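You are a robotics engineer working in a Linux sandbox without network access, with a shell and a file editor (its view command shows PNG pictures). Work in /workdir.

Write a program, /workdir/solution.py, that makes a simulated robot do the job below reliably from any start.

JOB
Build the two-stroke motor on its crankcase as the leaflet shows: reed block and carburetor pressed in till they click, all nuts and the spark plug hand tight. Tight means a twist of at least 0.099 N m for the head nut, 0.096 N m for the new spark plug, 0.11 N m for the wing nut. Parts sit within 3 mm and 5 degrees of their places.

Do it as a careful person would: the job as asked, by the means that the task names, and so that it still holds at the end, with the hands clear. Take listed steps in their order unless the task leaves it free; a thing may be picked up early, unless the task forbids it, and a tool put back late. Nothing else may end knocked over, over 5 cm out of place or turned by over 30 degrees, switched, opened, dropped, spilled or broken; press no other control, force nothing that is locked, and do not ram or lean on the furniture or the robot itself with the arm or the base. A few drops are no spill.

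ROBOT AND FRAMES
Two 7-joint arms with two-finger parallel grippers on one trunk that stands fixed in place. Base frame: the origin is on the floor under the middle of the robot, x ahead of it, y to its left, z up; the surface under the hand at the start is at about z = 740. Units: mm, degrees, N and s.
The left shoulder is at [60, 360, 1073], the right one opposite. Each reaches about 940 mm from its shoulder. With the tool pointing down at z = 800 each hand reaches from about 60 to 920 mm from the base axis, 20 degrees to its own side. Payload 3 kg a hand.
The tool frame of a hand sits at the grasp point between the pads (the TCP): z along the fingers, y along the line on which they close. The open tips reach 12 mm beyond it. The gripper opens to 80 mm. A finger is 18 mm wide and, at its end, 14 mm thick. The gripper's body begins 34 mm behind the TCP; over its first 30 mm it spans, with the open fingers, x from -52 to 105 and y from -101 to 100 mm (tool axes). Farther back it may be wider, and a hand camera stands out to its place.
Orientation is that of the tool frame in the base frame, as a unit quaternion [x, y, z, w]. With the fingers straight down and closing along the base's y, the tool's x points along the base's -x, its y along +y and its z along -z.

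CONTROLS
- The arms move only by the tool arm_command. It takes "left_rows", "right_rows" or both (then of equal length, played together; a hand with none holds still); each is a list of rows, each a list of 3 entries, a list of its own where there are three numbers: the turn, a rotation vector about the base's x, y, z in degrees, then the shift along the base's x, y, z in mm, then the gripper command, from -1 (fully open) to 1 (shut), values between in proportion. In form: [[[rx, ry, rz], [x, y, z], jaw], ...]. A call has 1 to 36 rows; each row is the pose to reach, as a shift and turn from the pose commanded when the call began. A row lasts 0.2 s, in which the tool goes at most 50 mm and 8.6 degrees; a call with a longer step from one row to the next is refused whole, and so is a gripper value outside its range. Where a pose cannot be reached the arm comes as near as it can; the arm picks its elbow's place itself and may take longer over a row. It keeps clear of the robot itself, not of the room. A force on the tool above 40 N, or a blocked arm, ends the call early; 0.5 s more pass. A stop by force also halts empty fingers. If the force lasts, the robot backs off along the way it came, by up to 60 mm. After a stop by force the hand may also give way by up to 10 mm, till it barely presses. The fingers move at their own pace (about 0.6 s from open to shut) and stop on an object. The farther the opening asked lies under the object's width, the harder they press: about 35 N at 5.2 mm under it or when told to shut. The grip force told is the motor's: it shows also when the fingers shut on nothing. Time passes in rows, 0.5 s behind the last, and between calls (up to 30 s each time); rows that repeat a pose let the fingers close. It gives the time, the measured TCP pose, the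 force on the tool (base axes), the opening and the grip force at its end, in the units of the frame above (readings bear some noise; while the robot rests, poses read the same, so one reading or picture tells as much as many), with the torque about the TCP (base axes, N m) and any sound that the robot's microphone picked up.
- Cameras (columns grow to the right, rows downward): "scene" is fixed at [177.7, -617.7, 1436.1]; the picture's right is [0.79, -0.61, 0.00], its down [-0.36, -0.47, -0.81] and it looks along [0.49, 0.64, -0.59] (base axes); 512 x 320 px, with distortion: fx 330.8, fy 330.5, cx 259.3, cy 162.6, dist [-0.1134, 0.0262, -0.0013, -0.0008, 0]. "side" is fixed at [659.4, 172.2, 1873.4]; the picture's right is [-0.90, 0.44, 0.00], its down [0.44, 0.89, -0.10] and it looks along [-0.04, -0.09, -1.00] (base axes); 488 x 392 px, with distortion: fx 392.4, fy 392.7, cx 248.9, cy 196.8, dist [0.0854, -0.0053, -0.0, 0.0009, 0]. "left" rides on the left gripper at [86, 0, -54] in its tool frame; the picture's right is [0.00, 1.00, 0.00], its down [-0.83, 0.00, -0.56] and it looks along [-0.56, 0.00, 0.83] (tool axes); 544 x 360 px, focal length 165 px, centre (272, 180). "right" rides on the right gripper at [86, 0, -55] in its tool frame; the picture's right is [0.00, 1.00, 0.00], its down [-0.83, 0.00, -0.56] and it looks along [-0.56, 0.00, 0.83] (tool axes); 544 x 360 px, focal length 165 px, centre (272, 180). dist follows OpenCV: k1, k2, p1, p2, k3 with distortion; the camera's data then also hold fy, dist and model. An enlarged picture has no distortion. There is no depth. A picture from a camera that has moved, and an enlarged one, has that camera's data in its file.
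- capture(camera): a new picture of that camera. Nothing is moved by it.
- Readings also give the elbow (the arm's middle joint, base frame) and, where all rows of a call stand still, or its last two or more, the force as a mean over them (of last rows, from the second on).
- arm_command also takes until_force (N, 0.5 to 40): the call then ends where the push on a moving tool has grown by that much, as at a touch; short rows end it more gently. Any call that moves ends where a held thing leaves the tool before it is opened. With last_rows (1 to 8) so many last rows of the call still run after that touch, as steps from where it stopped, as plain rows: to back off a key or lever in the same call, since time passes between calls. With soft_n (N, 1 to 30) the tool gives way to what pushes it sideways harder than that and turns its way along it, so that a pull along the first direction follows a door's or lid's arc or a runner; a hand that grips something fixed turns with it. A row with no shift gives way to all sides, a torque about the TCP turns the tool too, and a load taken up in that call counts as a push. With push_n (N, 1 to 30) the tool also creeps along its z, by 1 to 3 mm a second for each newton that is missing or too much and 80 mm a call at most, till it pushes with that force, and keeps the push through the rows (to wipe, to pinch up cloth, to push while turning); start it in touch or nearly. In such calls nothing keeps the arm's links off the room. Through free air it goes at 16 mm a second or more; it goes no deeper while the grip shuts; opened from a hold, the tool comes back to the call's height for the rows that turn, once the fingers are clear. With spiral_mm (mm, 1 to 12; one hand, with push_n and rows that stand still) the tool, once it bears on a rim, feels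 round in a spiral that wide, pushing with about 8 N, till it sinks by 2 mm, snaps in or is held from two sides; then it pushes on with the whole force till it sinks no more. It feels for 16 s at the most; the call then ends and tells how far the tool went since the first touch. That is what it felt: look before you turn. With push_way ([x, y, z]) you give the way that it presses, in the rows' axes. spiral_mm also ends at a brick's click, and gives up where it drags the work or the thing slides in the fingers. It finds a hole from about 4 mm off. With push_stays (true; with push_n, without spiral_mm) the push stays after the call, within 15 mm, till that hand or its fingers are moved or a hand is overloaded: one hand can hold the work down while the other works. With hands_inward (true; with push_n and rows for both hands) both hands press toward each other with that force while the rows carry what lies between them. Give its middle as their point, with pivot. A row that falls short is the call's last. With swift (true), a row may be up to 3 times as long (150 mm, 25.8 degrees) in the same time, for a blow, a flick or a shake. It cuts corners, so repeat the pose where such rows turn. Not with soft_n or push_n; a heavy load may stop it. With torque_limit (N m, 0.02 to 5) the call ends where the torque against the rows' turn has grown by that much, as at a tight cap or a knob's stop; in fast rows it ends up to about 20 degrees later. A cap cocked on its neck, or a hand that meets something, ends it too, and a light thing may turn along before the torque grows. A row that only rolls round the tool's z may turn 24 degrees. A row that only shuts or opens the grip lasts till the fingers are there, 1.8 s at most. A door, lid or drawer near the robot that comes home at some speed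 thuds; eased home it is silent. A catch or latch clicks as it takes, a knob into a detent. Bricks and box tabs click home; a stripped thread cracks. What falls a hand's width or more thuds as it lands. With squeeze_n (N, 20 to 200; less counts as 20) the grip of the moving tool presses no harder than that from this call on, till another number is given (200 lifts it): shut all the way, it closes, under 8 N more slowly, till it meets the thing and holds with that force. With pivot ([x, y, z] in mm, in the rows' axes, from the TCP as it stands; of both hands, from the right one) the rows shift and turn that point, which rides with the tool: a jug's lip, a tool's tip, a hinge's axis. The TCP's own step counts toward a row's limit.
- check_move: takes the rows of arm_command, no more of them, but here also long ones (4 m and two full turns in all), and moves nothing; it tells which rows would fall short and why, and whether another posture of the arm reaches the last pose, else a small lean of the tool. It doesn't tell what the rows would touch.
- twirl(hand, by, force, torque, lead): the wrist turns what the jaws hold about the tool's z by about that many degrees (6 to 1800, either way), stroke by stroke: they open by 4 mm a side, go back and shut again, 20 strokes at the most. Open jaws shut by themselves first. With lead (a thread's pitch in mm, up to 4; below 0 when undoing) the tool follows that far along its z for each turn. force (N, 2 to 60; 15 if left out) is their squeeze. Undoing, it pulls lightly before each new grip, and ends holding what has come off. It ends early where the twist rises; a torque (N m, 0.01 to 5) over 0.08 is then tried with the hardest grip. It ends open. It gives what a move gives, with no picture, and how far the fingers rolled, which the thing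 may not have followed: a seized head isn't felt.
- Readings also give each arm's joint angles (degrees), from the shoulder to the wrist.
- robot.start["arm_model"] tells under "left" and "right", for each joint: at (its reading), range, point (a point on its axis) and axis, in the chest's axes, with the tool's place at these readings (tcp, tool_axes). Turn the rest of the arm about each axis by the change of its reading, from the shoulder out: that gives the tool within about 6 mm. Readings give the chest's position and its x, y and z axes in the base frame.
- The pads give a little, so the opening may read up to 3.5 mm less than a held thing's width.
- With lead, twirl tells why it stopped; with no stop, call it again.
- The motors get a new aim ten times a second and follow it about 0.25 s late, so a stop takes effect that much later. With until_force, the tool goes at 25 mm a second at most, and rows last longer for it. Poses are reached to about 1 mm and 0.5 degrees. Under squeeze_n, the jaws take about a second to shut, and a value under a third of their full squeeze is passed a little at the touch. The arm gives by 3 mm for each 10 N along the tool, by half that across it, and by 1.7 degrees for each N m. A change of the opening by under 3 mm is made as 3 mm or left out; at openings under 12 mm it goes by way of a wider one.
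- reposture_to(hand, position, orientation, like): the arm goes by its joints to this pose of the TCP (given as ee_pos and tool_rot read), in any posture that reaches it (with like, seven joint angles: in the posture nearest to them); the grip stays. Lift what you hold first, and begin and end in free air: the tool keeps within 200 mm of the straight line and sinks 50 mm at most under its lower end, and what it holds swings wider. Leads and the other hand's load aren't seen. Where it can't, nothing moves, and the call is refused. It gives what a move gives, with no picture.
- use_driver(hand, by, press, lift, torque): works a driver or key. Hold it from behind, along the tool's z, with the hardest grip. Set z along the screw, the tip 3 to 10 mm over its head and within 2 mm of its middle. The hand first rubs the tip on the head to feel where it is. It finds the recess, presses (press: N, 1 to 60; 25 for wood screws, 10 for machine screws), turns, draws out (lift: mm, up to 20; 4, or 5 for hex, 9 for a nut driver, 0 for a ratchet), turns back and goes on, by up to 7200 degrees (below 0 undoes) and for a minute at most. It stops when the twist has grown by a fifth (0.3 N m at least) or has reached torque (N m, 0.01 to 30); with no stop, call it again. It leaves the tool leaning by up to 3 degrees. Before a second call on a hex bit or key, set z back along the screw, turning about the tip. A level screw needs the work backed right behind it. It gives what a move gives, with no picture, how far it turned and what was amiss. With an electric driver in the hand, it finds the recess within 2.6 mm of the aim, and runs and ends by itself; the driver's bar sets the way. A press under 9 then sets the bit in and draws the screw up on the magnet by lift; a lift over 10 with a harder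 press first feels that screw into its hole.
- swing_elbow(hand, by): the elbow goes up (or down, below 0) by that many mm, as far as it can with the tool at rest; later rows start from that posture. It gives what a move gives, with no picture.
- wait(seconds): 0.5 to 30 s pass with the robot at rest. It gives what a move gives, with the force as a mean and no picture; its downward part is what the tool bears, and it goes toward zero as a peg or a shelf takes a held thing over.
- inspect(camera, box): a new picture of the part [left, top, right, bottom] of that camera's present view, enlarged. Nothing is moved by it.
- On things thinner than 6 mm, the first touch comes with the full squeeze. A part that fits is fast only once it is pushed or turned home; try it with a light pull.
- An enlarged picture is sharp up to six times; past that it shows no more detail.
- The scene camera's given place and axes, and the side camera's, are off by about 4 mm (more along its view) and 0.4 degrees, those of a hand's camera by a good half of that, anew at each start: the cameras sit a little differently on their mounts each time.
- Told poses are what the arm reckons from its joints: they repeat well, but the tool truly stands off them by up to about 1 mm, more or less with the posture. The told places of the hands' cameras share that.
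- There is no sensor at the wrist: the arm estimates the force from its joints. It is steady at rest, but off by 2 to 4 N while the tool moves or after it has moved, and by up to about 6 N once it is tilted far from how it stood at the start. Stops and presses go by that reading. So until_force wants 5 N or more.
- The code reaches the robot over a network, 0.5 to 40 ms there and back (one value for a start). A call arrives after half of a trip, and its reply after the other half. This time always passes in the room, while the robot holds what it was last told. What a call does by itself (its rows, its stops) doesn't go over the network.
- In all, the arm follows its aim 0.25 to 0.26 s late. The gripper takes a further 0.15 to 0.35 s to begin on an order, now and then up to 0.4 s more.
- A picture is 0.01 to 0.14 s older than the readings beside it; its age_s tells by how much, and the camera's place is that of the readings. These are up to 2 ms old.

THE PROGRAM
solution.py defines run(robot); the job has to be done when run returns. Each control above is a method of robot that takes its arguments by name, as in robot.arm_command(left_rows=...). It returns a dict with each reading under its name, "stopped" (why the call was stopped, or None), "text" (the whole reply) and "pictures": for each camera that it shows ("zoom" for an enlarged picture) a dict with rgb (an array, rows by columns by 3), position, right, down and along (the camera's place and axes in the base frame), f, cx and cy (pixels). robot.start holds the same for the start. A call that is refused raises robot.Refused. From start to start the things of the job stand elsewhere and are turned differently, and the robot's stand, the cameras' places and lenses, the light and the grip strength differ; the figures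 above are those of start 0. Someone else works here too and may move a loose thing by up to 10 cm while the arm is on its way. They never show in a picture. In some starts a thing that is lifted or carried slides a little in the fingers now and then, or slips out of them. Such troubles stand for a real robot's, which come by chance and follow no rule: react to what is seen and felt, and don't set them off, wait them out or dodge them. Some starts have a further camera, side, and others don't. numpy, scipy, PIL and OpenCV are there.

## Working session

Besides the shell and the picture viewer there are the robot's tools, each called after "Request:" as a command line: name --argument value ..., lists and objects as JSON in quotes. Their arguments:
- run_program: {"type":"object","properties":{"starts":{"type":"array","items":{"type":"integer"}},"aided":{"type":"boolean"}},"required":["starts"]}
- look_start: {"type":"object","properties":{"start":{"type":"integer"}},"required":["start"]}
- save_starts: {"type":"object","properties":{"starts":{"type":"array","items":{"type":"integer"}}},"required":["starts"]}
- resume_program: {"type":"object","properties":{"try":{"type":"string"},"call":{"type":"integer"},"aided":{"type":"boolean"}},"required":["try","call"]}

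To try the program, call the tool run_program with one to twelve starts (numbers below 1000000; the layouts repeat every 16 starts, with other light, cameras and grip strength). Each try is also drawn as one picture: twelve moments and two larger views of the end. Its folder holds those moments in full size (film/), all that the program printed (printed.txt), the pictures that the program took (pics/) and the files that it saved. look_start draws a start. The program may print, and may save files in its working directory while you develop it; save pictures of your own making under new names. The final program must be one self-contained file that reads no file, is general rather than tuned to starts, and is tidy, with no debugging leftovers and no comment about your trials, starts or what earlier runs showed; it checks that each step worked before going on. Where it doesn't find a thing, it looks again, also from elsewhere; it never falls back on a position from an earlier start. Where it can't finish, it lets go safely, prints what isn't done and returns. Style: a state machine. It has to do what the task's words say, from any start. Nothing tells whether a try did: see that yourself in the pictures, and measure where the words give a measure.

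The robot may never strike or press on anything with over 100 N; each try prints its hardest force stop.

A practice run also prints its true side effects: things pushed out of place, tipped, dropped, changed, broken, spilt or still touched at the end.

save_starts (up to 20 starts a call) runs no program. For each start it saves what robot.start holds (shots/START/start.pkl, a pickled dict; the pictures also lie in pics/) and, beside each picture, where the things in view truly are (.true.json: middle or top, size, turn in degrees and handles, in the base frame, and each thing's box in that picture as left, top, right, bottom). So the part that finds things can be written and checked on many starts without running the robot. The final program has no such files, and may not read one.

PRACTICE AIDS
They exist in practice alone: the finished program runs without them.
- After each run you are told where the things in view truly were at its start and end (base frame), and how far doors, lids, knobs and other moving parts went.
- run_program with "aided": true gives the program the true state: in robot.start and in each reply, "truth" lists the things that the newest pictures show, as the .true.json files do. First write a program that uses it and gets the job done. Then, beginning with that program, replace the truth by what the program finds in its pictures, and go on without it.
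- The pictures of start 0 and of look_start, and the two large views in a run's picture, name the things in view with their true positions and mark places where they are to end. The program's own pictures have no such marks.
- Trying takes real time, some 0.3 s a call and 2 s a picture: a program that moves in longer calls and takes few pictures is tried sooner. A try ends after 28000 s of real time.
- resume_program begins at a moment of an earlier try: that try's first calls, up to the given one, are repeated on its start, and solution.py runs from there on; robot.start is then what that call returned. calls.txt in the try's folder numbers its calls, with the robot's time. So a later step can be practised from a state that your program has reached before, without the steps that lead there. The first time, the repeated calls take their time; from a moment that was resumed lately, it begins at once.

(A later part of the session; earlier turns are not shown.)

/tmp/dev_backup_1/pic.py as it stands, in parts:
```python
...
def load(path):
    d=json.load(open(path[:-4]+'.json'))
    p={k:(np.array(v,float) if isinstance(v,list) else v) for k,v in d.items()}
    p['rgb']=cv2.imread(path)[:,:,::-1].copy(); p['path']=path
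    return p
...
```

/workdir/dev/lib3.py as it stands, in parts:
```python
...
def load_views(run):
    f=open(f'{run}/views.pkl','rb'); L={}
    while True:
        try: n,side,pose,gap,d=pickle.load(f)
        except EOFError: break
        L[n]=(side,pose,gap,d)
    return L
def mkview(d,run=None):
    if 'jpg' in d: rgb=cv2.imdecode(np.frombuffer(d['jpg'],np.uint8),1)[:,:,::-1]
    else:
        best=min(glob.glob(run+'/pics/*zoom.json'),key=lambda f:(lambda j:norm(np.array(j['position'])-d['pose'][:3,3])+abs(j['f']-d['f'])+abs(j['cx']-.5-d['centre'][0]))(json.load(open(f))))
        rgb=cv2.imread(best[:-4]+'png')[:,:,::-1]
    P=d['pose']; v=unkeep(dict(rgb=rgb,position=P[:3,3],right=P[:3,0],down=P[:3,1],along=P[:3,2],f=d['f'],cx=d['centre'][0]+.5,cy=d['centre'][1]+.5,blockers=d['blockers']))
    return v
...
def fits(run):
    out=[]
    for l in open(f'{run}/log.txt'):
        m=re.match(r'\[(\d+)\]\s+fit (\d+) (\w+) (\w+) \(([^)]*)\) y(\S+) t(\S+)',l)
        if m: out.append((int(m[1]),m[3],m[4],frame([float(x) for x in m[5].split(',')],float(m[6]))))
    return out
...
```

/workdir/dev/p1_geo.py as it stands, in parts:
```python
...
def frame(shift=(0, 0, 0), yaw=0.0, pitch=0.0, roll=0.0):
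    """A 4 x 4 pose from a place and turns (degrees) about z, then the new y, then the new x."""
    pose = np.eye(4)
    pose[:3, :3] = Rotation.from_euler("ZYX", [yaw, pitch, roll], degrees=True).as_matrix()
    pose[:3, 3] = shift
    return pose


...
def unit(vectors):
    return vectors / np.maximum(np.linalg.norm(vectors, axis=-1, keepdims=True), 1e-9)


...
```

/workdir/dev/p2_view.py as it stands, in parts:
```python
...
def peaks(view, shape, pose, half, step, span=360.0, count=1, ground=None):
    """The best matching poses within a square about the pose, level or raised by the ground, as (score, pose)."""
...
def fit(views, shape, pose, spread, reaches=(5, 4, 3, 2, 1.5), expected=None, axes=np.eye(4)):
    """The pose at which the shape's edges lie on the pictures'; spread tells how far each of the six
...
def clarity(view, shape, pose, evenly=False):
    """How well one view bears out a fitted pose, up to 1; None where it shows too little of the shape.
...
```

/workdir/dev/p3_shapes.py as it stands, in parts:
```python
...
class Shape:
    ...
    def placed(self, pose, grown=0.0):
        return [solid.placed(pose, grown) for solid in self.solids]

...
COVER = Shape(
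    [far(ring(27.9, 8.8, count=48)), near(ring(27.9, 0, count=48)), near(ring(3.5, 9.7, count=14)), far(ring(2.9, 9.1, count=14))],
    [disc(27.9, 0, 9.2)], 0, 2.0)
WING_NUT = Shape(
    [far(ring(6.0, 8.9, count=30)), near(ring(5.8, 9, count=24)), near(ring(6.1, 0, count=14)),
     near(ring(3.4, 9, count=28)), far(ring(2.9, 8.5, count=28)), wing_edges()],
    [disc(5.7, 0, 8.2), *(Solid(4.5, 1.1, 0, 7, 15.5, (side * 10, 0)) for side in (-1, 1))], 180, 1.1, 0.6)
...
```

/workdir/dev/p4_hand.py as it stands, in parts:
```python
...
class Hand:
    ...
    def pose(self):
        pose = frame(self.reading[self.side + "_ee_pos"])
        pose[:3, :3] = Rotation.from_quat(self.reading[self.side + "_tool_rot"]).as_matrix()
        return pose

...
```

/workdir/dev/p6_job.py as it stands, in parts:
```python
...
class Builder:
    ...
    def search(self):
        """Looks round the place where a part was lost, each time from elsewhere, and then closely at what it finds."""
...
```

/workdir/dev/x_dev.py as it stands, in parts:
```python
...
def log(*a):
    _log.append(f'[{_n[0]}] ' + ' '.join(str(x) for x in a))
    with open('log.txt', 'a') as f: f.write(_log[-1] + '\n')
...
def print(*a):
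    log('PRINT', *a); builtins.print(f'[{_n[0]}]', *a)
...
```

```bash
cd /workdir; grep -E "STROKE|TRUTH|heard|PRINT" runs/059_start203/log.txt | cut -c1-330; grep twirl runs/059_start203/log.txt | cut -c1-260
```

```text
[663] STROKE -24 1.0 turned -23.9 total -23.9 yaw 63.3 None ['snap', 'snap']
[663] TRUTH ('filter dish', [735.0, -22.0, 889.0], -79.0, 0, [883.0, 894.0]) ('pleated filter', [735.0, -22.0, 900.0], -79.0, 0, [886.0, 914.0]) ('filter cover', [735.0, -22.0, 912.0], 29.0, 0, [907.0, 917.0])
[685] STROKE -24 1.0 turned -24.2 total -48.1 yaw 87.4 None ['snap', 'snap']
[685] TRUTH ('filter dish', [735.0, -22.0, 889.0], -79.0, 0, [883.0, 894.0]) ('pleated filter', [735.0, -22.0, 900.0], -79.0, 0, [886.0, 914.0]) ('filter cover', [735.0, -22.0, 912.0], 29.0, 0, [907.0, 917.0])
[698] STROKE -24 1.0 turned -29.1 total -77.3 yaw -68.4 None ['snap', 'snap']
[698] TRUTH ('filter dish', [735.0, -22.0, 889.0], -79.0, 0, [883.0, 894.0]) ('pleated filter', [735.0, -22.0, 900.0], -79.0, 0, [886.0, 914.0]) ('filter cover', [735.0, -22.0, 912.0], 29.0, 0, [907.0, 917.0])
[712] STROKE -24 1.0 turned -23.8 total -101.1 yaw -44.7 None ['snap', 'snap']
[712] TRUTH ('filter dish', [735.0, -22.0, 889.0], -79.0, 0, [883.0, 894.0]) ('pleated filter', [735.0, -22.0, 900.0], -79.0, 0, [886.0, 914.0]) ('filter cover', [735.0, -22.0, 912.0], 29.0, 0, [907.0, 917.0])
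[725] STROKE 24 0.03 turned 16.4 total -84.7 yaw -61.3 the twist at the wrist rose to ['snap', 'snap']
[725] TRUTH ('filter dish', [735.0, -22.0, 889.0], -79.0, 0, [883.0, 894.0]) ('pleated filter', [735.0, -22.0, 900.0], -79.0, 0, [886.0, 914.0]) ('filter cover', [735.0, -22.0, 912.0], 29.0, 0, [907.0, 917.0])
[738] STROKE 24 0.06 turned 23.6 total -61.1 yaw -84.9 None ['snap', 'snap']
[738] TRUTH ('filter dish', [735.0, -22.0, 889.0], -79.0, 0, [883.0, 894.0]) ('pleated filter', [735.0, -22.0, 900.0], -79.0, 0, [886.0, 914.0]) ('filter cover', [735.0, -22.0, 912.0], 29.0, 0, [907.0, 917.0])
[753] STROKE 24 0.06 turned 10.4 total -50.7 yaw 84.8 the twist at the wrist rose to ['snap', 'snap']
[753] TRUTH ('filter dish', [735.0, -22.0, 889.0], -79.0, 0, [883.0, 894.0]) ('pleated filter', [735.0, -22.0, 900.0], -79.0, 0, [886.0, 914.0]) ('filter cover', [735.0, -22.0, 912.0], 29.0, 0, [907.0, 917.0])
[766] STROKE 24 0.11 turned 18.3 total -32.4 yaw 66.5 the twist at the wrist rose to ['snap', 'snap']
[766] TRUTH ('filter dish', [735.0, -22.0, 889.0], -79.0, 0, [883.0, 894.0]) ('pleated filter', [735.0, -22.0, 900.0], -79.0, 0, [886.0, 914.0]) ('filter cover', [735.0, -22.0, 912.0], 29.0, 0, [907.0, 917.0])
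[779] STROKE 24 0.16 turned 9.7 total -22.7 yaw 56.7 it has come off its thread and ['snap', 'snap']
[779] TRUTH ('filter dish', [735.0, -21.0, 889.0], -78.0, 0, [883.0, 894.0]) ('pleated filter', [735.0, -22.0, 900.0], -78.0, 0, [886.0, 914.0]) ('filter cover', [735.0, -22.0, 912.0], 30.0, 0, [907.0, 917.0])
[792] STROKE 24 0.16 turned 4.4 total -18.2 yaw 52.3 the twist at the wrist rose to ['snap', 'snap']
[792] TRUTH ('filter dish', [735.0, -21.0, 889.0], -78.0, 0, [883.0, 894.0]) ('pleated filter', [735.0, -22.0, 900.0], -78.0, 0, [886.0, 914.0]) ('filter cover', [735.0, -22.0, 912.0], 30.0, 0, [907.0, 917.0])
[806] STROKE 24 0.21 turned 9.4 total -8.8 yaw 42.9 the twist at the wrist rose to ['snap', 'snap']
[806] TRUTH ('filter dish', [735.0, -21.0, 889.0], -78.0, 0, [883.0, 894.0]) ('pleated filter', [735.0, -22.0, 900.0], -78.0, 0, [886.0, 914.0]) ('filter cover', [735.0, -22.0, 912.0], 30.0, 0, [907.0, 917.0])
[820] STROKE 24 0.26 turned 5.4 total -3.4 yaw 37.6 the twist at the wrist rose to ['snap', 'snap']
[820] TRUTH ('filter dish', [735.0, -21.0, 889.0], -78.0, 0, [883.0, 894.0]) ('pleated filter', [735.0, -22.0, 900.0], -78.0, 0, [886.0, 914.0]) ('filter cover', [735.0, -22.0, 912.0], 30.0, 0, [907.0, 917.0])
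[660]     twirl r 0 {'by': -24, 'force': 40, 'torque': 1.0} [735.1, -21.8, 934.1] F [-0.5, -1.4, 0.3] M [0.06, 0.04, -0.08] gap 45.7 0.0 t 1788.2 q [11, 24, -20] fingers rolled: -24.0 strokes: 1
[682]     twirl r 0 {'by': -24, 'force': 40, 'torque': 1.0} [735.4, -21.9, 934.4] F [-0.1, 0.0, 0.3] M [-0.05, 0.04, -0.07] gap 45.7 0.1 t 1808.5 q [9, 27, -22] fingers rolled: -24.0 strokes: 1
[695]     twirl r 0 {'by': -24, 'force': 40, 'torque': 1.0} [734.5, -21.7, 934.1] F [-0.9, -1.1, 0.9] M [0.1, 0.04, -0.06] gap 45.7 0.0 t 1822.4 q [6, 31, -26] fingers rolled: -24.0 strokes: 1
[709]     twirl r 0 {'by': -24, 'force': 40, 'torque': 1.0} [734.8, -21.6, 934.0] F [-0.5, 0.1, 1.8] M [-0.05, 0.11, 0.02] gap 44.6 0.0 t 1841.4 q [20, 10, -8] fingers rolled: -24.0 strokes: 1
[722]     twirl r 0 {'by': 24, 'force': 40, 'torque': 0.03} [734.8, -21.6, 934.5] F [0.3, -1.4, 0.2] M [0.1, 0.15, -0.04] gap 45.7 0.0 t 1864.1 q [23, 5, -4] fingers rolled: 16.0 strokes: 2 stopped: the twist at the wrist rose to the torque asked for
[735]     twirl r 0 {'by': 24, 'force': 40, 'torque': 0.06} [734.6, -21.8, 934.1] F [-0.6, -0.5, 0.9] M [0.08, 0.12, -0.18] gap 45.7 0.1 t 1878.9 q [26, 1, -1] fingers rolled: 24.0 strokes: 1
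[750]     twirl r 0 {'by': 24, 'force': 40, 'torque': 0.06} [735.1, -21.5, 934.0] F [-0.5, 0.2, -0.5] M [-0.01, 0.07, -0.05] gap 45.7 0.0 t 1905.4 q [9, 28, -23] fingers rolled: 2.0 strokes: 2 stopped: the twist at the wrist rose to the torque asked for
[763]     twirl r 0 {'by': 24, 'force': 40, 'torque': 0.11} [735.4, -21.7, 934.3] F [0.1, 0.5, 0.8] M [-0.02, 0.11, -0.01] gap 45.7 0.1 t 1927.4 q [10, 25, -20] fingers rolled: 14.0 strokes: 2 stopped: the twist at the wrist rose to the torque asked for
[776]     twirl r 0 {'by': 24, 'force': 40, 'torque': 0.16} [735.1, -21.7, 933.5] F [0.1, -0.8, 1.3] M [0.09, 0.09, -0.08] gap 29.5 35.7 t 1946.4 q [11, 24, -19] fingers rolled: 1.0 strokes: 2 stopped: it has come off its thread and is still held
[789]     twirl r 0 {'by': 24, 'force': 40, 'torque': 0.16} [734.8, -21.6, 933.9] F [-0.4, -0.1, 1.2] M [0.04, 0.16, -0.17] gap 45.7 0.0 t 1967.1 q [12, 23, -18] fingers rolled: 1.0 strokes: 2 stopped: the twist at the wrist rose to the torque asked for
[803]     twirl r 0 {'by': 24, 'force': 40, 'torque': 0.21} [734.6, -21.4, 934.1] F [-0.4, -0.7, 1.0] M [0.04, 0.08, -0.04] gap 45.7 0.0 t 1989.0 q [13, 21, -17] fingers rolled: 1.0 strokes: 2 stopped: the twist at the wrist rose to the torque asked for
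[817]     twirl r 0 {'by': 24, 'force': 40, 'torque': 0.26} [734.9, -21.2, 933.7] F [0.4, -1.3, 1.1] M [0.13, 0.09, -0.08] gap 45.7 0.0 t 2010.9 q [14, 20, -16] fingers rolled: 1.0 strokes: 2 stopped: the twist at the wrist rose to the torque asked for
```

```bash
cd /workdir; cat > /tmp/t52.py <<'E'
import glob,re
for r in sorted(glob.glob('runs/04[36]_*')+glob.glob('runs/05[58]_*')+glob.glob('runs/039*')):
    try: L=open(r+'/log.txt').read().split('\n')
    except: continue
    i=[k for k,l in enumerate(L) if 'RUN_DOWN' in l]
    if not i: continue
    out=[]
    for nm in ('reed block','carburetor','filter dish','pleated filter','filter cover','wing nut'):
        ks=[k for k,l in enumerate(L) if 'CHOOSE '+nm in l]
        ps=[L[k+1] for k in ks if ' plan ' in L[k+1]]
        if not ps: out.append('?'); continue
        m=re.search(r'plan (\w)\w+ \d+ \S+ y(\S+) t\S+ hold \S+ y(\S+) t(\S+) rock \S+ yaw (\S+)',ps[-1])
        if not m: out.append(ps[-1][:80]); continue
        rot=((-90+float(m[5])-float(m[2]))+180)%360-180
        out.append(f'{m[1]}{len(ps)} r{rot:4.0f} t{float(m[4]):2.0f}')
    w=[l for l in L[i[0]:] if 'NOTE wing nut' in l]
    print(r[5:].ljust(13),' | '.join(out),w[-1].split(']')[2])
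E
python /tmp/t52.py
```

```text
039_start0    ? | ? | ? | ? | ? | r1 r -26 t 0  2.71 0.55
043_start13   r6 r 134 t 0 | r1 r -11 t35 | r2 r  15 t 0 | r1 r  15 t 0 | r1 r 105 t 0 | r1 r -16 t 0  -58.24 0.55
043_start4    r1 r  21 t15 | r1 r  22 t 5 | r1 r   0 t 0 | r1 r  15 t 0 | r1 r  75 t 0 | r1 r   7 t 0  -55.46 0.45
043_start5    r2 r 154 t20 | r2 r -25 t30 | r1 r   1 t 0 | r1 r  45 t 0 | r1 r  45 t 0 | r1 r -20 t 0  -81.91 0.49
043_start6    r1 r  12 t15 | r1 r  12 t15 | r1 r -45 t 0 | r1 r  15 t 0 | r1 r  60 t 0 | r1 r -29 t 0  -54.85 0.53
046_start103  r1 r-169 t20 | r1 r  11 t 5 | r1 r -45 t25 | r1 r  15 t 0 | r1 r  30 t 0 | r1 r  -6 t 0  -69.37 0.47
046_start104  r1 r 168 t 5 | r1 r -12 t 5 | r1 r  60 t 0 | r1 r  15 t 0 | r1 r  30 t 0 | r1 r   1 t 0  -64.94 0.49
046_start105  r1 r-177 t25 | r1 r   3 t15 | r1 r -30 t 0 | r1 r  15 t 0 | r1 r 120 t 0 | r1 r   4 t 0  -62.35 0.49
046_start107  r1 r  23 t15 | r1 r  24 t 0 | r1 r -15 t 0 | r1 r  15 t 0 | r1 r  30 t 0 | r1 r  39 t 0  -56.23 0.5
046_start108  r1 r 175 t 5 | r1 r  -4 t 5 | r1 r -15 t 0 | r1 r  15 t 0 | r1 r 105 t 0 | r1 r -19 t 0  -62.23 0.51
046_start96   r2 r -60 t 0 | r1 r  17 t15 | r1 r -30 t 0 | r1 r  15 t 0 | r1 r  30 t 0 | r2 r -25 t 0  -61.37 0.52
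046_start97   r1 r 162 t20 | r1 r -17 t20 | r1 r -15 t 5 | r1 r  15 t 0 | r1 r  60 t 0 | r1 r -21 t 0  -59.68 0.42
046_start99   r1 r   8 t15 | r1 r   8 t10 | r1 r -15 t 5 | r2 r -15 t 0 | r1 r  30 t 0 | r1 r  -1 t 0  -62.11 0.55
055_start112  r3 r  16 t30 | r1 r  18 t20 | r1 r -30 t 0 | r1 r  15 t 0 | r1 r  90 t 0 | r1 r -26 t 0  -62.79 0.47
055_start116  r1 r  20 t15 | r1 r  23 t 5 | r1 r  30 t10 | r1 r  15 t 0 | r1 r 105 t 0 | r1 r -15 t 0  -63.17 0.51
055_start117  r1 r 155 t20 | r2 r -23 t25 | r2 r  15 t 5 | r1 r  45 t 0 | r1 r  75 t 0 | r1 r -20 t 0  -63.08 0.43
055_start118  r1 r  12 t15 | r1 r  14 t15 | r1 r -45 t 0 | r1 r  15 t 0 | r1 r  60 t 0 | r1 r -29 t 0  -71.77 0.51
055_start121  r1 r-178 t25 | r1 r   4 t15 | r1 r -30 t 0 | r1 r  15 t 0 | r1 r  60 t 0 | r1 r  -8 t 0  -68.23 0.46
055_start124  r1 r 175 t10 | r1 r  -3 t 5 | r1 r -15 t 0 | r1 r  15 t 0 | r1 r 105 t 0 | r1 r -31 t 0  -64.34 0.46
058_start200  r1 r 168 t 5 | r1 r -10 t 5 | r1 r  60 t 0 | r1 r  15 t 0 | r1 r  60 t 0 | r1 r -10 t 0  -63.54 0.52
058_start201  r1 r-178 t25 | r1 r   4 t15 | r3 r -30 t 0 | r1 r  15 t 0 | r1 r  30 t 0 | r1 r  -8 t 0  -63.17 0.5
058_start202  r1 r-177 t20 | r1 r   5 t10 | r1 r -15 t 0 | r1 r  15 t 0 | r1 r  30 t 0 | r1 r  22 t 0  -67.32 0.46
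058_start203  r1 r  23 t15 | r1 r  25 t 0 | r1 r -15 t 0 | r1 r  15 t 0 | r1 r 120 t 0 | r1 r  39 t 0  38.17 0.47
058_start204  r1 r 175 t10 | r1 r  -3 t 5 | r1 r -15 t 0 | r1 r  15 t 0 | r1 r  30 t 0 | r1 r -31 t 0  40.3 0.44
058_start205  r2 r -45 t 0 | r1 r  -8 t35 | r1 r -30 t 0 | r1 r  30 t 0 | r1 r 135 t 0 | r1 r -15 t 0  -64.59 0.48
058_start206  r1 r-175 t20 | r1 r   7 t 5 | r1 r -15 t 0 | r1 r  15 t 0 | r1 r 105 t 0 | r1 r  28 t 0  42.48 0.43
058_start207  r1 r  10 t10 | r1 r  13 t 0 | r1 r   0 t 0 | r1 r  30 t 0 | r1 r  60 t 0 | r1 r   7 t 0  37.18 0.51
```

```bash
cd /workdir; for p in "filter cover" "pleated filter" "filter dish"; do echo "== $p"; for r in runs/058_start20{0,1,2,5,3,4,6,7} runs/055_start11{2,6,7,8} runs/055_start12{1,4}; do echo -n "${r:9} "; awk -v p="INSERT $p" '$0~p{f=1;s=""} f&&/arm_c/{l=$0} f&&/NOTE down to/{s=l " => " $5; f=0; o=s} END{print o}' $r/log.txt | sed -E 's/ +/ /g; s/M \[[^]]*\]//; s/t [0-9.]+ q \[[^]]*\]//; s/stopped in row ([0-9]+).*=>/STOP \1 =>/' | cut -c1-150; done; done
```

```text
== filter cover
start200 [475] arm_c r 5 {'until_force': 10} [736.0, -22.5, 923.6] F [-0.3, 0.8, 3.6]  gap 54.7 27.6  => -1.15
start201 [511] arm_c r 5 {'until_force': 10} [734.5, -22.7, 920.5] F [1.0, 1.4, 3.8]  gap 53.4 30.9  => -1.13
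start202 [474] arm_c r 5 {'until_force': 10} [734.5, -21.9, 920.2] F [-0.8, 2.3, 4.0]  gap 55.0 35.0  => -1.35
start205 [463] arm_c r 5 {'until_force': 10} [735.5, -22.2, 920.7] F [0.7, -1.4, 2.5]  gap 55.0 38.3  => -0.57
start203 [485] arm_c r 4 {'until_force': 10} [734.8, -20.9, 920.3] F [0.7, 0.0, 2.8]  gap 55.1 36.0  => -0.44
start204 [466] arm_c r 5 {'until_force': 10} [735.3, -21.1, 922.2] F [0.4, 0.5, 3.7]  gap 54.8 31.9  => -0.94
start206 [497] arm_c r 5 {'until_force': 10} [735.1, -20.9, 922.4] F [-0.4, 0.4, 4.9]  gap 55.2 29.2  => -0.77
start207 [456] arm_c r 4 {'until_force': 10} [734.7, -21.7, 920.8] F [0.2, -1.9, 4.7]  gap 54.3 41.6  => -0.69
start112 [598] arm_c r 5 {'until_force': 10} [735.9, -21.2, 921.2] F [0.3, 1.4, 4.6]  gap 53.5 38.8  => -1.21
start116 [699] arm_c r 5 {'until_force': 10} [734.8, -22.3, 921.0] F [0.3, -0.4, 2.9]  gap 53.4 38.7  => -0.52
start117 [521] arm_c r 5 {'until_force': 10} [736.0, -222.1, 919.6] F [0.3, 0.3, 3.0]  gap 55.1 34.1  => -0.88
start118 [477] arm_c r 5 {'until_force': 10} [734.8, -22.0, 920.7] F [1.1, -2.1, 3.5]  gap 54.8 41.9  => -0.52
start121 [451] arm_c r 4 {'until_force': 10} [735.4, -21.9, 920.5] F [-0.5, -0.7, 1.6]  gap 53.4 37.0  => -0.7
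start124 [456] arm_c r 5 {'until_force': 10} [735.9, -22.1, 920.2] F [-0.7, 0.1, 1.9]  gap 54.8 43.9  => -0.79
== pleated filter
start200 [452] arm_c r 19 {'until_force': 10} [736.2, -21.6, 912.0] F [-2.8, -0.1, 6.9]  gap 46.2 17.1  => 0.61
start201 [490] arm_c r 18 {'until_force': 10} [736.8, -21.4, 910.1] F [-2.0, 1.1, 5.3]  gap 45.1 17.9  => 0.11
start202 [451] arm_c r 19 {'until_force': 10} [735.4, -20.6, 908.4] F [-2.6, 2.2, 7.5]  gap 46.2 17.9  => -0.06
start205 [442] arm_c r 18 {'until_force': 10} [736.3, -22.3, 909.0] F [-0.2, -1.1, 3.7]  gap 45.9 18.9  => 0.45
start203 [464] arm_c r 18 {'until_force': 10} [736.0, -21.1, 908.3] F [-2.6, -0.5, 4.0]  gap 44.6 18.2  => 0.28
start204 [443] arm_c r 19 {'until_force': 10} [735.8, -21.0, 909.1] F [-1.5, -2.6, 5.7]  gap 44.7 18.6  => 0.21
start206 [476] arm_c r 18 {'until_force': 10} [734.5, -21.3, 910.7] F [-1.3, -0.4, 4.0]  gap 46.6 17.4  => 0.45
start207 [433] arm_c r 19 {'until_force': 10} [735.0, -21.1, 909.5] F [-0.4, -2.6, 3.8]  gap 44.6 17.1  => -0.05
start112 [577] arm_c r 19 {'until_force': 10} [735.3, -21.5, 918.9] F [-1.8, 0.6, 5.6]  gap 46.2 19.4  => 0.14
start116 [676] arm_c r 18 {'until_force': 10} [735.1, -22.2, 909.6] F [-2.3, -1.8, 4.3]  gap 46.4 19.0  => 0.04
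start117 [500] arm_c r 18 {'until_force': 10} [735.4, -222.9, 908.2] F [1.5, -1.2, 4.1]  gap 46.1 19.9  => 0.07
start118 [456] arm_c r 19 {'until_force': 10} [735.7, -21.8, 909.3] F [-1.5, -3.4, 6.4]  gap 46.4 17.0  => 0.45
start121 [430] arm_c r 19 {'until_force': 10} [735.4, -22.0, 909.0] F [-1.5, -1.0, 3.7]  gap 45.1 19.1  => 0.28
start124 [433] arm_c r 18 {'until_force': 10} [735.8, -22.1, 908.8] F [-2.0, -1.2, 3.5]  gap 44.6 17.0  => -0.2
== filter dish
start200 [429] arm_c r 20 {'until_force': 10} [735.4, -22.3, 897.8] F [-0.5, -0.9, 3.4]  gap 55.0 28.3  => -0.13
start201 [469] arm_c r 20 {'until_force': 10} [735.6, -21.9, 898.9] F [0.0, -0.2, 4.4]  gap 53.8 31.0  => -0.23
start202 [430] arm_c r 20 {'until_force': 10} [735.2, -20.6, 896.6] F [-2.6, 3.5, 4.3]  gap 53.9 35.2  => -0.26
start205 [421] arm_c r 20 {'until_force': 10} [734.8, -22.6, 898.1] F [2.8, 1.3, 2.0]  gap 54.9 38.1  => -1.27
start203 [443] arm_c r 20 {'until_force': 10} [734.7, -21.1, 896.6] F [-0.6, 0.3, 3.9]  gap 53.6 36.1  => -0.13
start204 [422] arm_c r 20 {'until_force': 10} [736.2, -20.9, 897.5] F [-1.3, -1.4, 5.2]  gap 54.5 31.8  => -0.16
start206 [453] arm_c r 20 {'until_force': 10} [735.1, -20.8, 897.0] F [0.9, 1.3, 4.2]  gap 54.2 28.4  => 0.01
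start207 [410] arm_c r 20 {'until_force': 10} [735.5, -21.4, 897.3] F [1.9, -2.7, 2.6]  gap 54.0 42.0  => -0.32
start112 [554] arm_c r 20 {'until_force': 10} [735.3, -21.0, 897.1] F [0.7, 0.3, 5.5]  gap 54.6 41.1  => -0.18
start116 [653] arm_c r 20 {'until_force': 10} [734.4, -21.7, 897.7] F [-1.6, -0.3, 3.0]  gap 53.8 39.2  => -0.31
start117 [477] arm_c r 20 {'until_force': 10} [735.6, -221.9, 896.9] F [-0.3, -0.7, 3.4]  gap 53.6 34.0  => 0.34
start118 [435] arm_c r 20 {'until_force': 10} [735.6, -21.8, 896.8] F [-0.4, -0.9, 4.7]  gap 54.8 42.5  => 0.02
start121 [407] arm_c r 20 {'until_force': 10} [735.0, -22.3, 896.1] F [-0.4, 0.5, 3.6]  gap 54.6 37.3  => -0.47
start124 [412] arm_c r 20 {'until_force': 10} [736.0, -22.0, 896.1] F [-1.4, -0.1, 1.9]  gap 54.5 44.3  => -0.05
```

```bash
cd /workdir; ls runs | tr '\n' ' ' | cut -c1-2600; for r in runs/03[7-9]_* runs/04[0-5]_*; do n=$(grep -c "twirl" $r/log.txt 2>/dev/null); echo "$r $n $(grep twirl $r/log.txt | grep -o "'torque': [0-9.]*" | sort | uniq -c | tr '\n' ' ')"; done
```

```text
002_start0 003_start0 004_start0 005_start0 006_start16 007_start0 008_start1 008_start2 008_start3 008_start4 008_start5 008_start6 008_start7 008_start8 009_start3 010_start0 010_start2 010_start4 010_start6 011_start6 012_start0 012_start4 012_start7 012_start9 013_start7 014_start7 015_start0 015_start3 015_start5 015_start9 016_start0 017_start0 018_start0 019_start0 020_start0 021_start0 022_start0 023_start0 024_start0 025_start0 026_start0 027_start0 028_start0 029_start0 030_start0 031_start0 032_start0 033_start0 034_start0 035_start0 036_start1 036_start10 036_start11 036_start13 036_start2 036_start3 036_start5 036_start8 037_start0 038_start0 039_start0 040_start0 041_start0 042_start0 043_start13 043_start4 043_start5 043_start6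 044_start5 045_start5 046_start103 046_start104 046_start105 046_start106 046_start107 046_start108 046_start110 046_start111 046_start96 046_start97 046_start98 046_start99 047_start0 047_start1 047_start3 047_start4 047_start7 048_start0 048_start2 048_start6 048_start9 049_start0 050_start0 050_start2 050_start6 050_start9 051_start0 051_start2 051_start6 051_start9 052_start0 053_start0 054_start9 055_start112 055_start113 055_start116 055_start117 055_start118 055_start121 055_start124 055_start125 056_start10 056_start13 056_start2 056_start3 057_start1 057_start4 057_start6 057_start9 058_start200 058_start201 058_start202 058_start203 058_start204 058_start205 058_start206 058_start207 059_start203 
runs/037_start0 0 
runs/038_start0 0 
runs/039_start0 1       1 'torque': 0.16 
runs/040_start0 13       1 'torque': 0.05       1 'torque': 0.08       1 'torque': 0.11       1 'torque': 0.14       5 'torque': 0.16       1 'torque': 0.18       1 'torque': 0.24       1 'torque': 0.35       1 'torque': 0.5 
runs/041_start0 10       1 'torque': 0.05       1 'torque': 0.11       6 'torque': 0.16       1 'torque': 0.18       1 'torque': 0.35 
runs/042_start0 0 
runs/043_start13 19      19 'torque': 0.16 
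runs/043_start4 19      19 'torque': 0.16 
runs/043_start5 220     220 'torque': 0.16 
runs/043_start6 19      19 'torque': 0.16 
runs/044_start5 17       2 'torque': 0.11      12 'torque': 0.16       3 'torque': 0.4 
runs/045_start5 13       1 'torque': 0.02       1 'torque': 0.04       1 'torque': 0.06       4 'torque': 0.08       1 'torque': 0.1       2 'torque': 0.12       1 'torque': 0.14       1 'torque': 0.16       1 'torque': 0.2 
```

```bash
cd /workdir; for r in 039_start0 040_start0 041_start0 045_start5; do echo "== $r"; grep -E "twirl|NOTE wing nut|heard" runs/$r/log.txt | sed -E 's/\[[0-9.]+, [-0-9.]+, [0-9.]+\] F.*fingers rolled/ rolled/; s/ +/ /g' | awk '/twirl/{printf "%s\n", substr($0,1,110); next} /NOTE wing/{printf "      yaw %s\n", $(NF-1); next} {print substr($0,length($0)-60)}' | uniq | tail -42 | tr '\n' ' ' | sed 's/\[[0-9]*\] twirl/\n/g; s/  */ /g'; echo; done
```

```text
== 039_start0
 yaw -90.19 yaw -11.47 yaw -12.33 yaw -11.81 yaw -11.14 yaw -11.7 yaw -11.62 yaw -11.81 yaw -11.93 yaw -12.12 yaw -11.74 yaw -12.08 yaw -12.03 yaw 2.71 yaw 2.72 yaw 2.71 
 r 0 {'by': 24, 'force': 15, 'torque': 0.16} rolled: 1.0 strokes: 2 stopped: the twist at the wrist 
== 040_start0
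 yaw -25.45 yaw -25.43 
 r 0 {'by': 24, 'force': 15, 'torque': 0.16, 'lead': 0.8} rolled: 24.0 strokes: 1 yaw -48.57 yaw -49.15 
 r 0 {'by': 24, 'force': 15, 'torque': 0.16} rolled: 1.0 strokes: 2 stopped: the twist at the wrist yaw -64.71 yaw -64.56 
 r 0 {'by': -12, 'force': 15, 'torque': 0.05} rolled: 0.0 strokes: 2 stopped: the twist at the wris yaw -63.43 yaw -63.94 
 r 0 {'by': -12, 'force': 15, 'torque': 0.08} rolled: -1.0 strokes: 2 stopped: the twist at the wri yaw -61.96 yaw -61.78 
 r 0 {'by': -12, 'force': 15, 'torque': 0.11} rolled: -1.0 strokes: 2 stopped: the twist at the wri yaw -58.0 yaw -58.72 
 r 0 {'by': -12, 'force': 15, 'torque': 0.14} rolled: -12.0 strokes: 1 yaw -46.5 yaw -46.54 
 r 0 {'by': -12, 'force': 15, 'torque': 0.18} rolled: -12.0 strokes: 1 yaw -34.57 yaw -34.37 
 r 0 {'by': -12, 'force': 15, 'torque': 0.24} rolled: -12.0 strokes: 1 yaw -21.76 yaw -22.46 
 r 0 {'by': -12, 'force': 15, 'torque': 0.35} rolled: -12.0 strokes: 1 yaw -10.11 yaw -10.76 
 r 0 {'by': -20, 'force': 15, 'torque': 0.5} rolled: -20.0 strokes: 1 yaw 7.85 yaw 8.91 
 r 0 {'by': 24, 'force': 15, 'torque': 0.16} rolled: 24.0 strokes: 1 yaw -15.29 yaw -15.07 
 r 0 {'by': 24, 'force': 15, 'torque': 0.16} rolled: 24.0 strokes: 1 stopped: it has come off its t yaw -37.98 yaw -38.62 
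 r 0 {'by': 24, 'force': 15, 'torque': 0.16} rolled: 14.0 strokes: 2 stopped: the twist at the wris 
== 041_start0
 yaw -90.74 yaw -90.89 yaw -3.88 yaw -3.96 yaw 83.4 yaw 83.46 yaw -2.68 yaw -2.79 yaw -87.7 yaw -87.83 ing left the tool; the commanded pose is now the measured one yaw 9.88 yaw -4.4 yaw -4.48 
 r 0 {'by': 24, 'force': 15, 'torque': 0.16} rolled: 24.0 strokes: 1 yaw -28.45 yaw -28.32 
 r 0 {'by': -12, 'force': 15, 'torque': 0.05} rolled: -1.0 strokes: 2 stopped: the twist at the wri yaw -27.12 yaw -27.18 
 r 0 {'by': -12, 'force': 15, 'torque': 0.11} rolled: -12.0 strokes: 1 yaw -15.3 yaw -15.37 
 r 0 {'by': -12, 'force': 15, 'torque': 0.18} rolled: -12.0 strokes: 1 yaw -3.4 yaw -3.36 
 r 0 {'by': -12, 'force': 15, 'torque': 0.35} rolled: -12.0 strokes: 1 stopped: it has come off its 0.9] M [-0.07, -0.2, 0.07] gap 42.2 0.1 t 1890.1 heard: snap yaw 8.46 yaw 8.5 
 r 0 {'by': 24, 'force': 15, 'torque': 0.16} rolled: 24.0 strokes: 1 yaw -15.51 
 r 0 {'by': 24, 'force': 15, 'torque': 0.16} rolled: 24.0 strokes: 1 yaw -39.19 yaw -39.12 
 r 0 {'by': 24, 'force': 15, 'torque': 0.16} rolled: 14.0 strokes: 2 stopped: the twist at the wris yaw -63.07 yaw -62.59 
 r 0 {'by': 24, 'force': 15, 'torque': 0.16} rolled: 1.0 strokes: 2 stopped: the twist at the wrist yaw -69.46 yaw -69.71 
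 r 0 {'by': 24, 'force': 15, 'torque': 0.16} rolled: 1.0 strokes: 2 stopped: the twist at the wrist 
== 045_start5
 yaw 37.34 yaw 37.22 
 r 0 {'by': 24, 'force': 40, 'torque': 0.02} rolled: 0.0 strokes: 2 stopped: the twist at the wrist yaw 36.31 yaw 36.28 
 r 0 {'by': 24, 'force': 40, 'torque': 0.04} rolled: 0.0 strokes: 2 stopped: the twist at the wrist yaw 34.48 yaw 34.47 
 r 0 {'by': 24, 'force': 40, 'torque': 0.06} rolled: 1.0 strokes: 2 stopped: the twist at the wrist yaw 31.86 yaw 31.79 
 r 0 {'by': 24, 'force': 40, 'torque': 0.08} rolled: 1.0 strokes: 1 stopped: it has come off its th 1.4] M [-0.05, 0.11, 0.06] gap 41.9 0.1 t 1805.9 heard: snap yaw 30.73 yaw 30.8 
 r 0 {'by': 24, 'force': 40, 'torque': 0.08} rolled: 1.0 strokes: 1 stopped: it has come off its th yaw 29.47 yaw 29.59 
 r 0 {'by': 24, 'force': 40, 'torque': 0.08} rolled: 1.0 strokes: 2 stopped: it has come off its th yaw 25.97 yaw 25.67 
 r 0 {'by': 24, 'force': 40, 'torque': 0.08} rolled: 2.0 strokes: 2 stopped: the twist at the wrist yaw 20.82 yaw 20.84 
 r 0 {'by': 24, 'force': 40, 'torque': 0.1} rolled: 2.0 strokes: 2 stopped: the twist at the wrist yaw 4.35 yaw 4.46 
 r 0 {'by': 24, 'force': 40, 'torque': 0.12} rolled: 24.0 strokes: 1 yaw -19.68 yaw -27.83 
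 r 0 {'by': 24, 'force': 40, 'torque': 0.12} rolled: 2.0 strokes: 2 stopped: the twist at the wrist yaw -30.35 yaw -30.33 
 r 0 {'by': 24, 'force': 40, 'torque': 0.14} rolled: 1.0 strokes: 2 stopped: the twist at the wrist yaw -44.82 yaw -44.24 
 r 0 {'by': 24, 'force': 40, 'torque': 0.16} rolled: 1.0 strokes: 2 stopped: the twist at the wrist yaw -59.19 yaw -59.39 
 r 0 {'by': 24, 'force': 40, 'torque': 0.2} rolled: 14.0 strokes: 2 stopped: the twist at the wrist yaw 89.69 
```

```bash
cd /workdir; cat > /tmp/t53.py <<'E'
exec(open('/workdir/dev/lib3.py').read())
for s in ('058_start200','058_start201','058_start202','058_start205','055_start112','055_start118','055_start124','058_start203','058_start204','058_start206','058_start207'):
    run=f'/workdir/runs/{s}'; L=load_views(run)
    F=[f for f in fits(run) if f[2]=='WING_NUT' and f[1]=='wing_nut']
    d=[];t=[]
    for k,(n,_,_,p) in enumerate(F[1:13]):
        v=mkview(L[n][3])
        q=fit([v],WING_NUT,p,np.array([1,1,2,0.01,0.01,10]),(3,2,1.5))
        v.blockers+=WING_NUT.placed(q,1.5)
        c0=frame(q[:3,3]-(0,0,9+4.8-0.4*k))
        c=fit([v],COVER,c0,np.array([1,1,2,0.01,0.01,0.01]),(8,5,3,2))
        d.append((q-c)[:3,3]+(0,0,0.4*k)); t.append(clarity(v,COVER,c) or 0)
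    d=np.array(d); print(s,'nut-cover',np.median(d,0),'sd',d.std(0),np.median(t).round(2),d[:,2])
E
python /tmp/t53.py
```

```text
058_start200 nut-cover [-1.51  0.96 15.56] sd [0.15 0.19 0.17] 0.0 [15.74 15.96 15.54 15.48 15.42 15.56 15.44 15.27 15.61 15.7  15.56 15.63]
058_start201 nut-cover [-0.86  1.28 15.5 ] sd [0.39 0.27 0.55] 0.0 [15.88 14.52 15.71 15.41 15.5  15.46 15.51 15.83 15.53 15.85 14.11 14.67]
058_start202 nut-cover [-1.83  0.32 15.51] sd [0.33 0.22 0.43] 0.0 [15.63 14.66 15.59 15.48 14.59 15.53 15.79 14.64 15.26 15.85 15.46 15.55]
058_start205 nut-cover [-1.22 -0.02 15.29] sd [0.21 0.27 0.36] 0.0 [15.1  15.18 14.26 14.59 15.33 15.39 15.35 15.56 15.4  15.11 15.41 15.26]
055_start112 nut-cover [-1.17  1.41 15.67] sd [0.35 0.42 0.24] 0.0 [15.52 15.69 15.85 15.16 15.66 15.55 16.18 15.75 15.65 15.67 15.32 15.69]
055_start118 nut-cover [-1.04  1.32 15.4 ] sd [0.28 0.14 0.27] 0.0 [15.76 15.36 15.43 15.23 14.66 15.37 15.5  15.14 15.59 15.54 15.3  15.57]
055_start124 nut-cover [-1.06  0.88 15.57] sd [0.23 0.39 0.45] 0.0 [14.46 15.57 15.3  14.93 14.93 15.57 15.58 15.75 15.7  15.67 14.96 16.14]
058_start203 nut-cover [-0.72  0.43 15.5 ] sd [0.38 0.32 0.54] 0.0 [15.   15.42 15.75 15.63 14.49 15.72 15.85 14.63 15.61 15.58 14.2  14.98]
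058_start204 nut-cover [-0.77  0.48 15.38] sd [0.4  0.22 0.51] 0.0 [15.55 15.34 15.4  15.18 15.61 15.55 15.61 15.36 13.99 14.28 15.64 15.15]
058_start206 nut-cover [-0.41  0.03 14.25] sd [0.42 0.29 0.58] 0.0 [15.78 14.23 14.4  14.26 14.24 14.16 14.06 13.79 15.2  15.26 13.93 14.47]
058_start207 nut-cover [-1.02  0.84 15.35] sd [0.16 0.4  0.35] 0.0 [15.27 15.3  14.22 15.31 15.41 15.37 15.36 15.36 15.34 15.71 15.58 15.29]
```

```bash
cd /workdir; cat > /tmp/t53.py <<'E'
exec(open('/workdir/dev/lib3.py').read())
ims=[]
for s in ('058_start200','058_start201','058_start202','058_start205','055_start112','055_start116','055_start118','055_start121','055_start124','058_start203','058_start204','058_start206','058_start207'):
    run=f'/workdir/runs/{s}'; L=load_views(run)
    F=[f for f in fits(run) if f[2]=='WING_NUT' and f[1].startswith('seen')]
    out=[]
    for (n,_,_,p),h in ((F[0],5),(F[-1],0)):
        v=mkview(L[n][3])
        _,p=peaks(v,WING_NUT,p,1,0.4)[0]
        q=fit([v],WING_NUT,p,np.array([1,1,2,0.01,0.01,10]),(3,2,1.5,1))
        v.blockers+=WING_NUT.placed(q,1.5)
        c=fit([v],COVER,frame(q[:3,3]-(0,0,9+h)),np.array([1,1,2,0.01,0.01,0.01]),(8,5,3,2,1.5))
        ray=unit(q[:3,3]-v.pose[:3,3]); d=(q-c)[:3,3]
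        out.append(f'{d} z@xy0 {d[2]-ray[2]*(d[:2]@ray[:2])/(ray[:2]@ray[:2]):.2f} cl {clarity(v,COVER,c) or 0:.2f} {clarity(v,WING_NUT,q):.2f}')
    print(s,*out,sep='  |  ')
E
python /tmp/t53.py
```

```text
Traceback (most recent call last):
  File "/tmp/t53.py", line 14, in <module>
    out.append(f'{d} z@xy0 {d[2]-ray[2]*(d[:2]@ray[:2])/(ray[:2]@ray[:2]):.2f} cl {clarity(v,COVER,c) or 0:.2f} {clarity(v,WING_NUT,q):.2f}')
                                                                                                                ^^^^^^^^^^^^^^^^^^^^^^^^^^^
TypeError: unsupported format string passed to NoneType.__format__
```

```bash
cd /workdir; sed -i 's/{clarity(v,WING_NUT,q):.2f}/{clarity(v,WING_NUT,q) or 0:.2f}/; s/v.blockers+=WING_NUT.placed(q,1.5)/cq=clarity(v,WING_NUT,q); v.blockers+=WING_NUT.placed(q,1.5)/; s/{clarity(v,WING_NUT,q) or 0:.2f}/{cq or 0:.2f}/' /tmp/t53.py; python /tmp/t53.py
```

```text
058_start200  |  [-1.07  0.31 15.26] z@xy0 13.82 cl 0.83 0.54  |  [-1.04  0.25 10.51] z@xy0 9.22 cl 0.84 0.46
058_start201  |  [-0.53  0.34 15.31] z@xy0 14.64 cl 0.85 0.51  |  [ 0.4   0.4  10.42] z@xy0 10.24 cl 0.83 0.44
058_start202  |  [-1.17  0.19 15.24] z@xy0 13.72 cl 0.83 0.53  |  [-1.33 -0.24 10.63] z@xy0 8.69 cl 0.84 0.49
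058_start205  |  [-1.17  0.32 15.25] z@xy0 13.74 cl 0.82 0.51  |  [-0.83 -1.01 10.85] z@xy0 9.10 cl 0.84 0.50
055_start112  |  [-1.27 -0.48 15.22] z@xy0 13.54 cl 0.83 0.54  |  [ 0.77 -0.05 11.39] z@xy0 10.45 cl 0.84 0.45
055_start116  |  [-0.25  0.42 15.58] z@xy0 15.25 cl 0.85 0.54  |  [ 0.25 -0.33 10.62] z@xy0 10.78 cl 0.85 0.49
055_start118  |  [-0.73  0.31 15.26] z@xy0 14.33 cl 0.84 0.55  |  [ 0.46  0.91 10.53] z@xy0 9.26 cl 0.86 0.54
055_start121  |  [-0.17  0.17 15.18] z@xy0 14.97 cl 0.83 0.52  |  [ 0.74  1.15 10.85] z@xy0 9.12 cl 0.83 0.51
055_start124  |  [-1.07 -0.18 15.28] z@xy0 13.89 cl 0.82 0.48  |  [-0.31  0.45 10.64] z@xy0 10.46 cl 0.81 0.44
058_start203  |  [-0.68 -0.36 15.57] z@xy0 14.66 cl 0.83 0.49  |  [ 0.23 -0.03 10.1 ] z@xy0 9.85 cl 0.84 0.47
058_start204  |  [-0.39 -0.18 15.02] z@xy0 14.52 cl 0.82 0.48  |  [ 0.33 -0.18 10.38] z@xy0 9.87 cl 0.83 0.46
058_start206  |  [-0.82  0.04 15.31] z@xy0 14.25 cl 0.84 0.50  |  [ 0.05 -0.33 10.51] z@xy0 10.09 cl 0.83 0.48
058_start207  |  [-0.94 -0.22 14.92] z@xy0 13.79 cl 0.81 0.49  |  [ 0.11 -0.29 10.58] z@xy0 10.14 cl 0.84 0.50
```

```bash
cd /workdir; cat > /tmp/t54.py <<'E'
import glob,re
for r in sorted(glob.glob('runs/046_*')+glob.glob('runs/05[58]_*')):
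    L=open(r+'/log.txt').read().split('\n'); tot=[]; 
    for l in L:
        if re.search(r'\] SCREW',l): tot.append([])
        if 'RUN_DOWN' in l: break
        if 'twirl' in l and tot and 'rolled' in l: tot[-1].append(float(re.search(r'rolled: (\S+)',l)[1]))
    w=[l for l in L if 'NOTE wing nut' in l]
    print(r[5:].ljust(13),[int(sum(t)) for t in tot], w[-1].split(']')[2] if w else '')
E
python /tmp/t54.py; python - <<'E'
import json,glob
f=sorted(glob.glob('/workdir/runs/059_start203/*'))
print([x.split('/')[-1] for x in f if not x.endswith('.jpg')][:30])
E
cat runs/059_start203/printed.txt | head; ls runs/059_start203/pics | tail -5; ls shots/0/pics; python -c "
import json;d=json.load(open('/workdir/shots/0/pics/'+[f for f in __import__('os').listdir('/workdir/shots/0/pics') if 'true' in f][0]));print(json.dumps(d)[:900])"
```

```text
046_start103  [2182, 2191, 2191, 2189, 1403]  -69.37 0.47
046_start104  [2172, 2191, 2191, 2189, 1374]  -64.94 0.49
046_start105  [2256, 2191, 2207, 2188, 1394]  -62.35 0.49
046_start106  [] 
046_start107  [2197, 2191, 2300, 2188, 1374]  -56.23 0.5
046_start108  [2199, 2184, 2191, 2193, 1471]  -62.23 0.51
046_start110  [] 
046_start111  [2196, 2158] 
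046_start96   [2196, 2190, 2190, 2188, 1394]  -61.37 0.52
046_start97   [2197, 2191, 2192, 2188, 1394]  -59.68 0.42
046_start98   [] 
046_start99   [2197, 2117, 2191, 2483, 1467]  -62.11 0.55
055_start112  [2137, 2157, 2196, 2188, 1434]  -62.79 0.47
055_start113  [] 
055_start116  [2187, 2158, 2196, 2189, 1414]  -63.17 0.51
055_start117  [2198, 2188, 2188, 2183, 1414]  -63.08 0.43
055_start118  [2186, 2157, 2196, 2214, 1414]  -71.77 0.51
055_start121  [2186, 2157, 2196, 2188, 1465]  -68.23 0.46
055_start124  [2186, 2157, 2196, 2188, 1432]  -64.34 0.46
055_start125  [2186, 2157, 2196, 2246, 1405] 
058_start200  [2187, 2156, 2196, 2193, 1414]  -63.54 0.52
058_start201  [2307, 2374, 2323, 2188, 1466]  -63.17 0.5
058_start202  [2301, 2158, 3092, 2188, 1407]  -67.32 0.46
058_start203  [2187, 2280, 2196, 2188, 1434]  38.17 0.47
058_start204  [2310, 2158, 2196, 2309, 1414]  40.3 0.44
058_start205  [2186, 2158, 2196, 2188, 1413]  -64.59 0.48
058_start206  [2200, 2158, 2194, 2193, 1466]  42.48 0.43
058_start207  [2149, 2157, 2196, 2187, 1466]  37.18 0.51
['calls.txt', 'film', 'film.png', 'first.pkl', 'log.txt', 'pics', 'printed.txt', 'solution.py', 'views.pkl']
866_zoom.png
869_zoom.json
869_zoom.png
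876_zoom.json
876_zoom.png
000_left.json
000_left.png
000_left.true.json
000_right.json
000_right.png
000_right.true.json
000_scene.json
000_scene.png
000_scene.true.json
000_side.json
000_side.png
000_side.true.json
{"time_s": 0.0, "things": [{"name": "base gasket", "centre": [676.0, 365.0, 761.0], "size": [78.0, 58.0, 2.0], "yaw": -98.0, "tilt": 0, "foot_top_z": [760.0, 762.0], "box": [262, 284, 290, 317]}, {"name": "finned cylinder", "centre": [785.0, 240.0, 766.0], "size": [94.0, 58.0, 52.0], "yaw": -101.0, "tilt": 0, "foot_top_z": [740.0, 792.0], "box": [205, 257, 233, 296]}, {"name": "head gasket", "centre": [659.0, 246.0, 761.0], "size": [78.0, 58.0, 2.0], "yaw": -98.0, "tilt": 0, "foot_top_z": [760.0, 762.0], "box": [248, 242, 275, 274]}, {"name": "cylinder head", "centre": [776.0, 393.0, 754.0], "size": [78.0, 58.0, 28.0], "yaw": -99.0, "tilt": 0, "foot_top_z": [740.0, 768.0], "box": [234, 308, 261, 343]}, {"name": "head washer", "centre": [607.0, 390.0, 760.0], "size": [14.0, 14.0, 4.0], "yaw": -98.0, "tilt": 0, "foot_top_z": [758.0, 762.0], "box": [299, 295, 305, 300]}, {"name": "head wash
```

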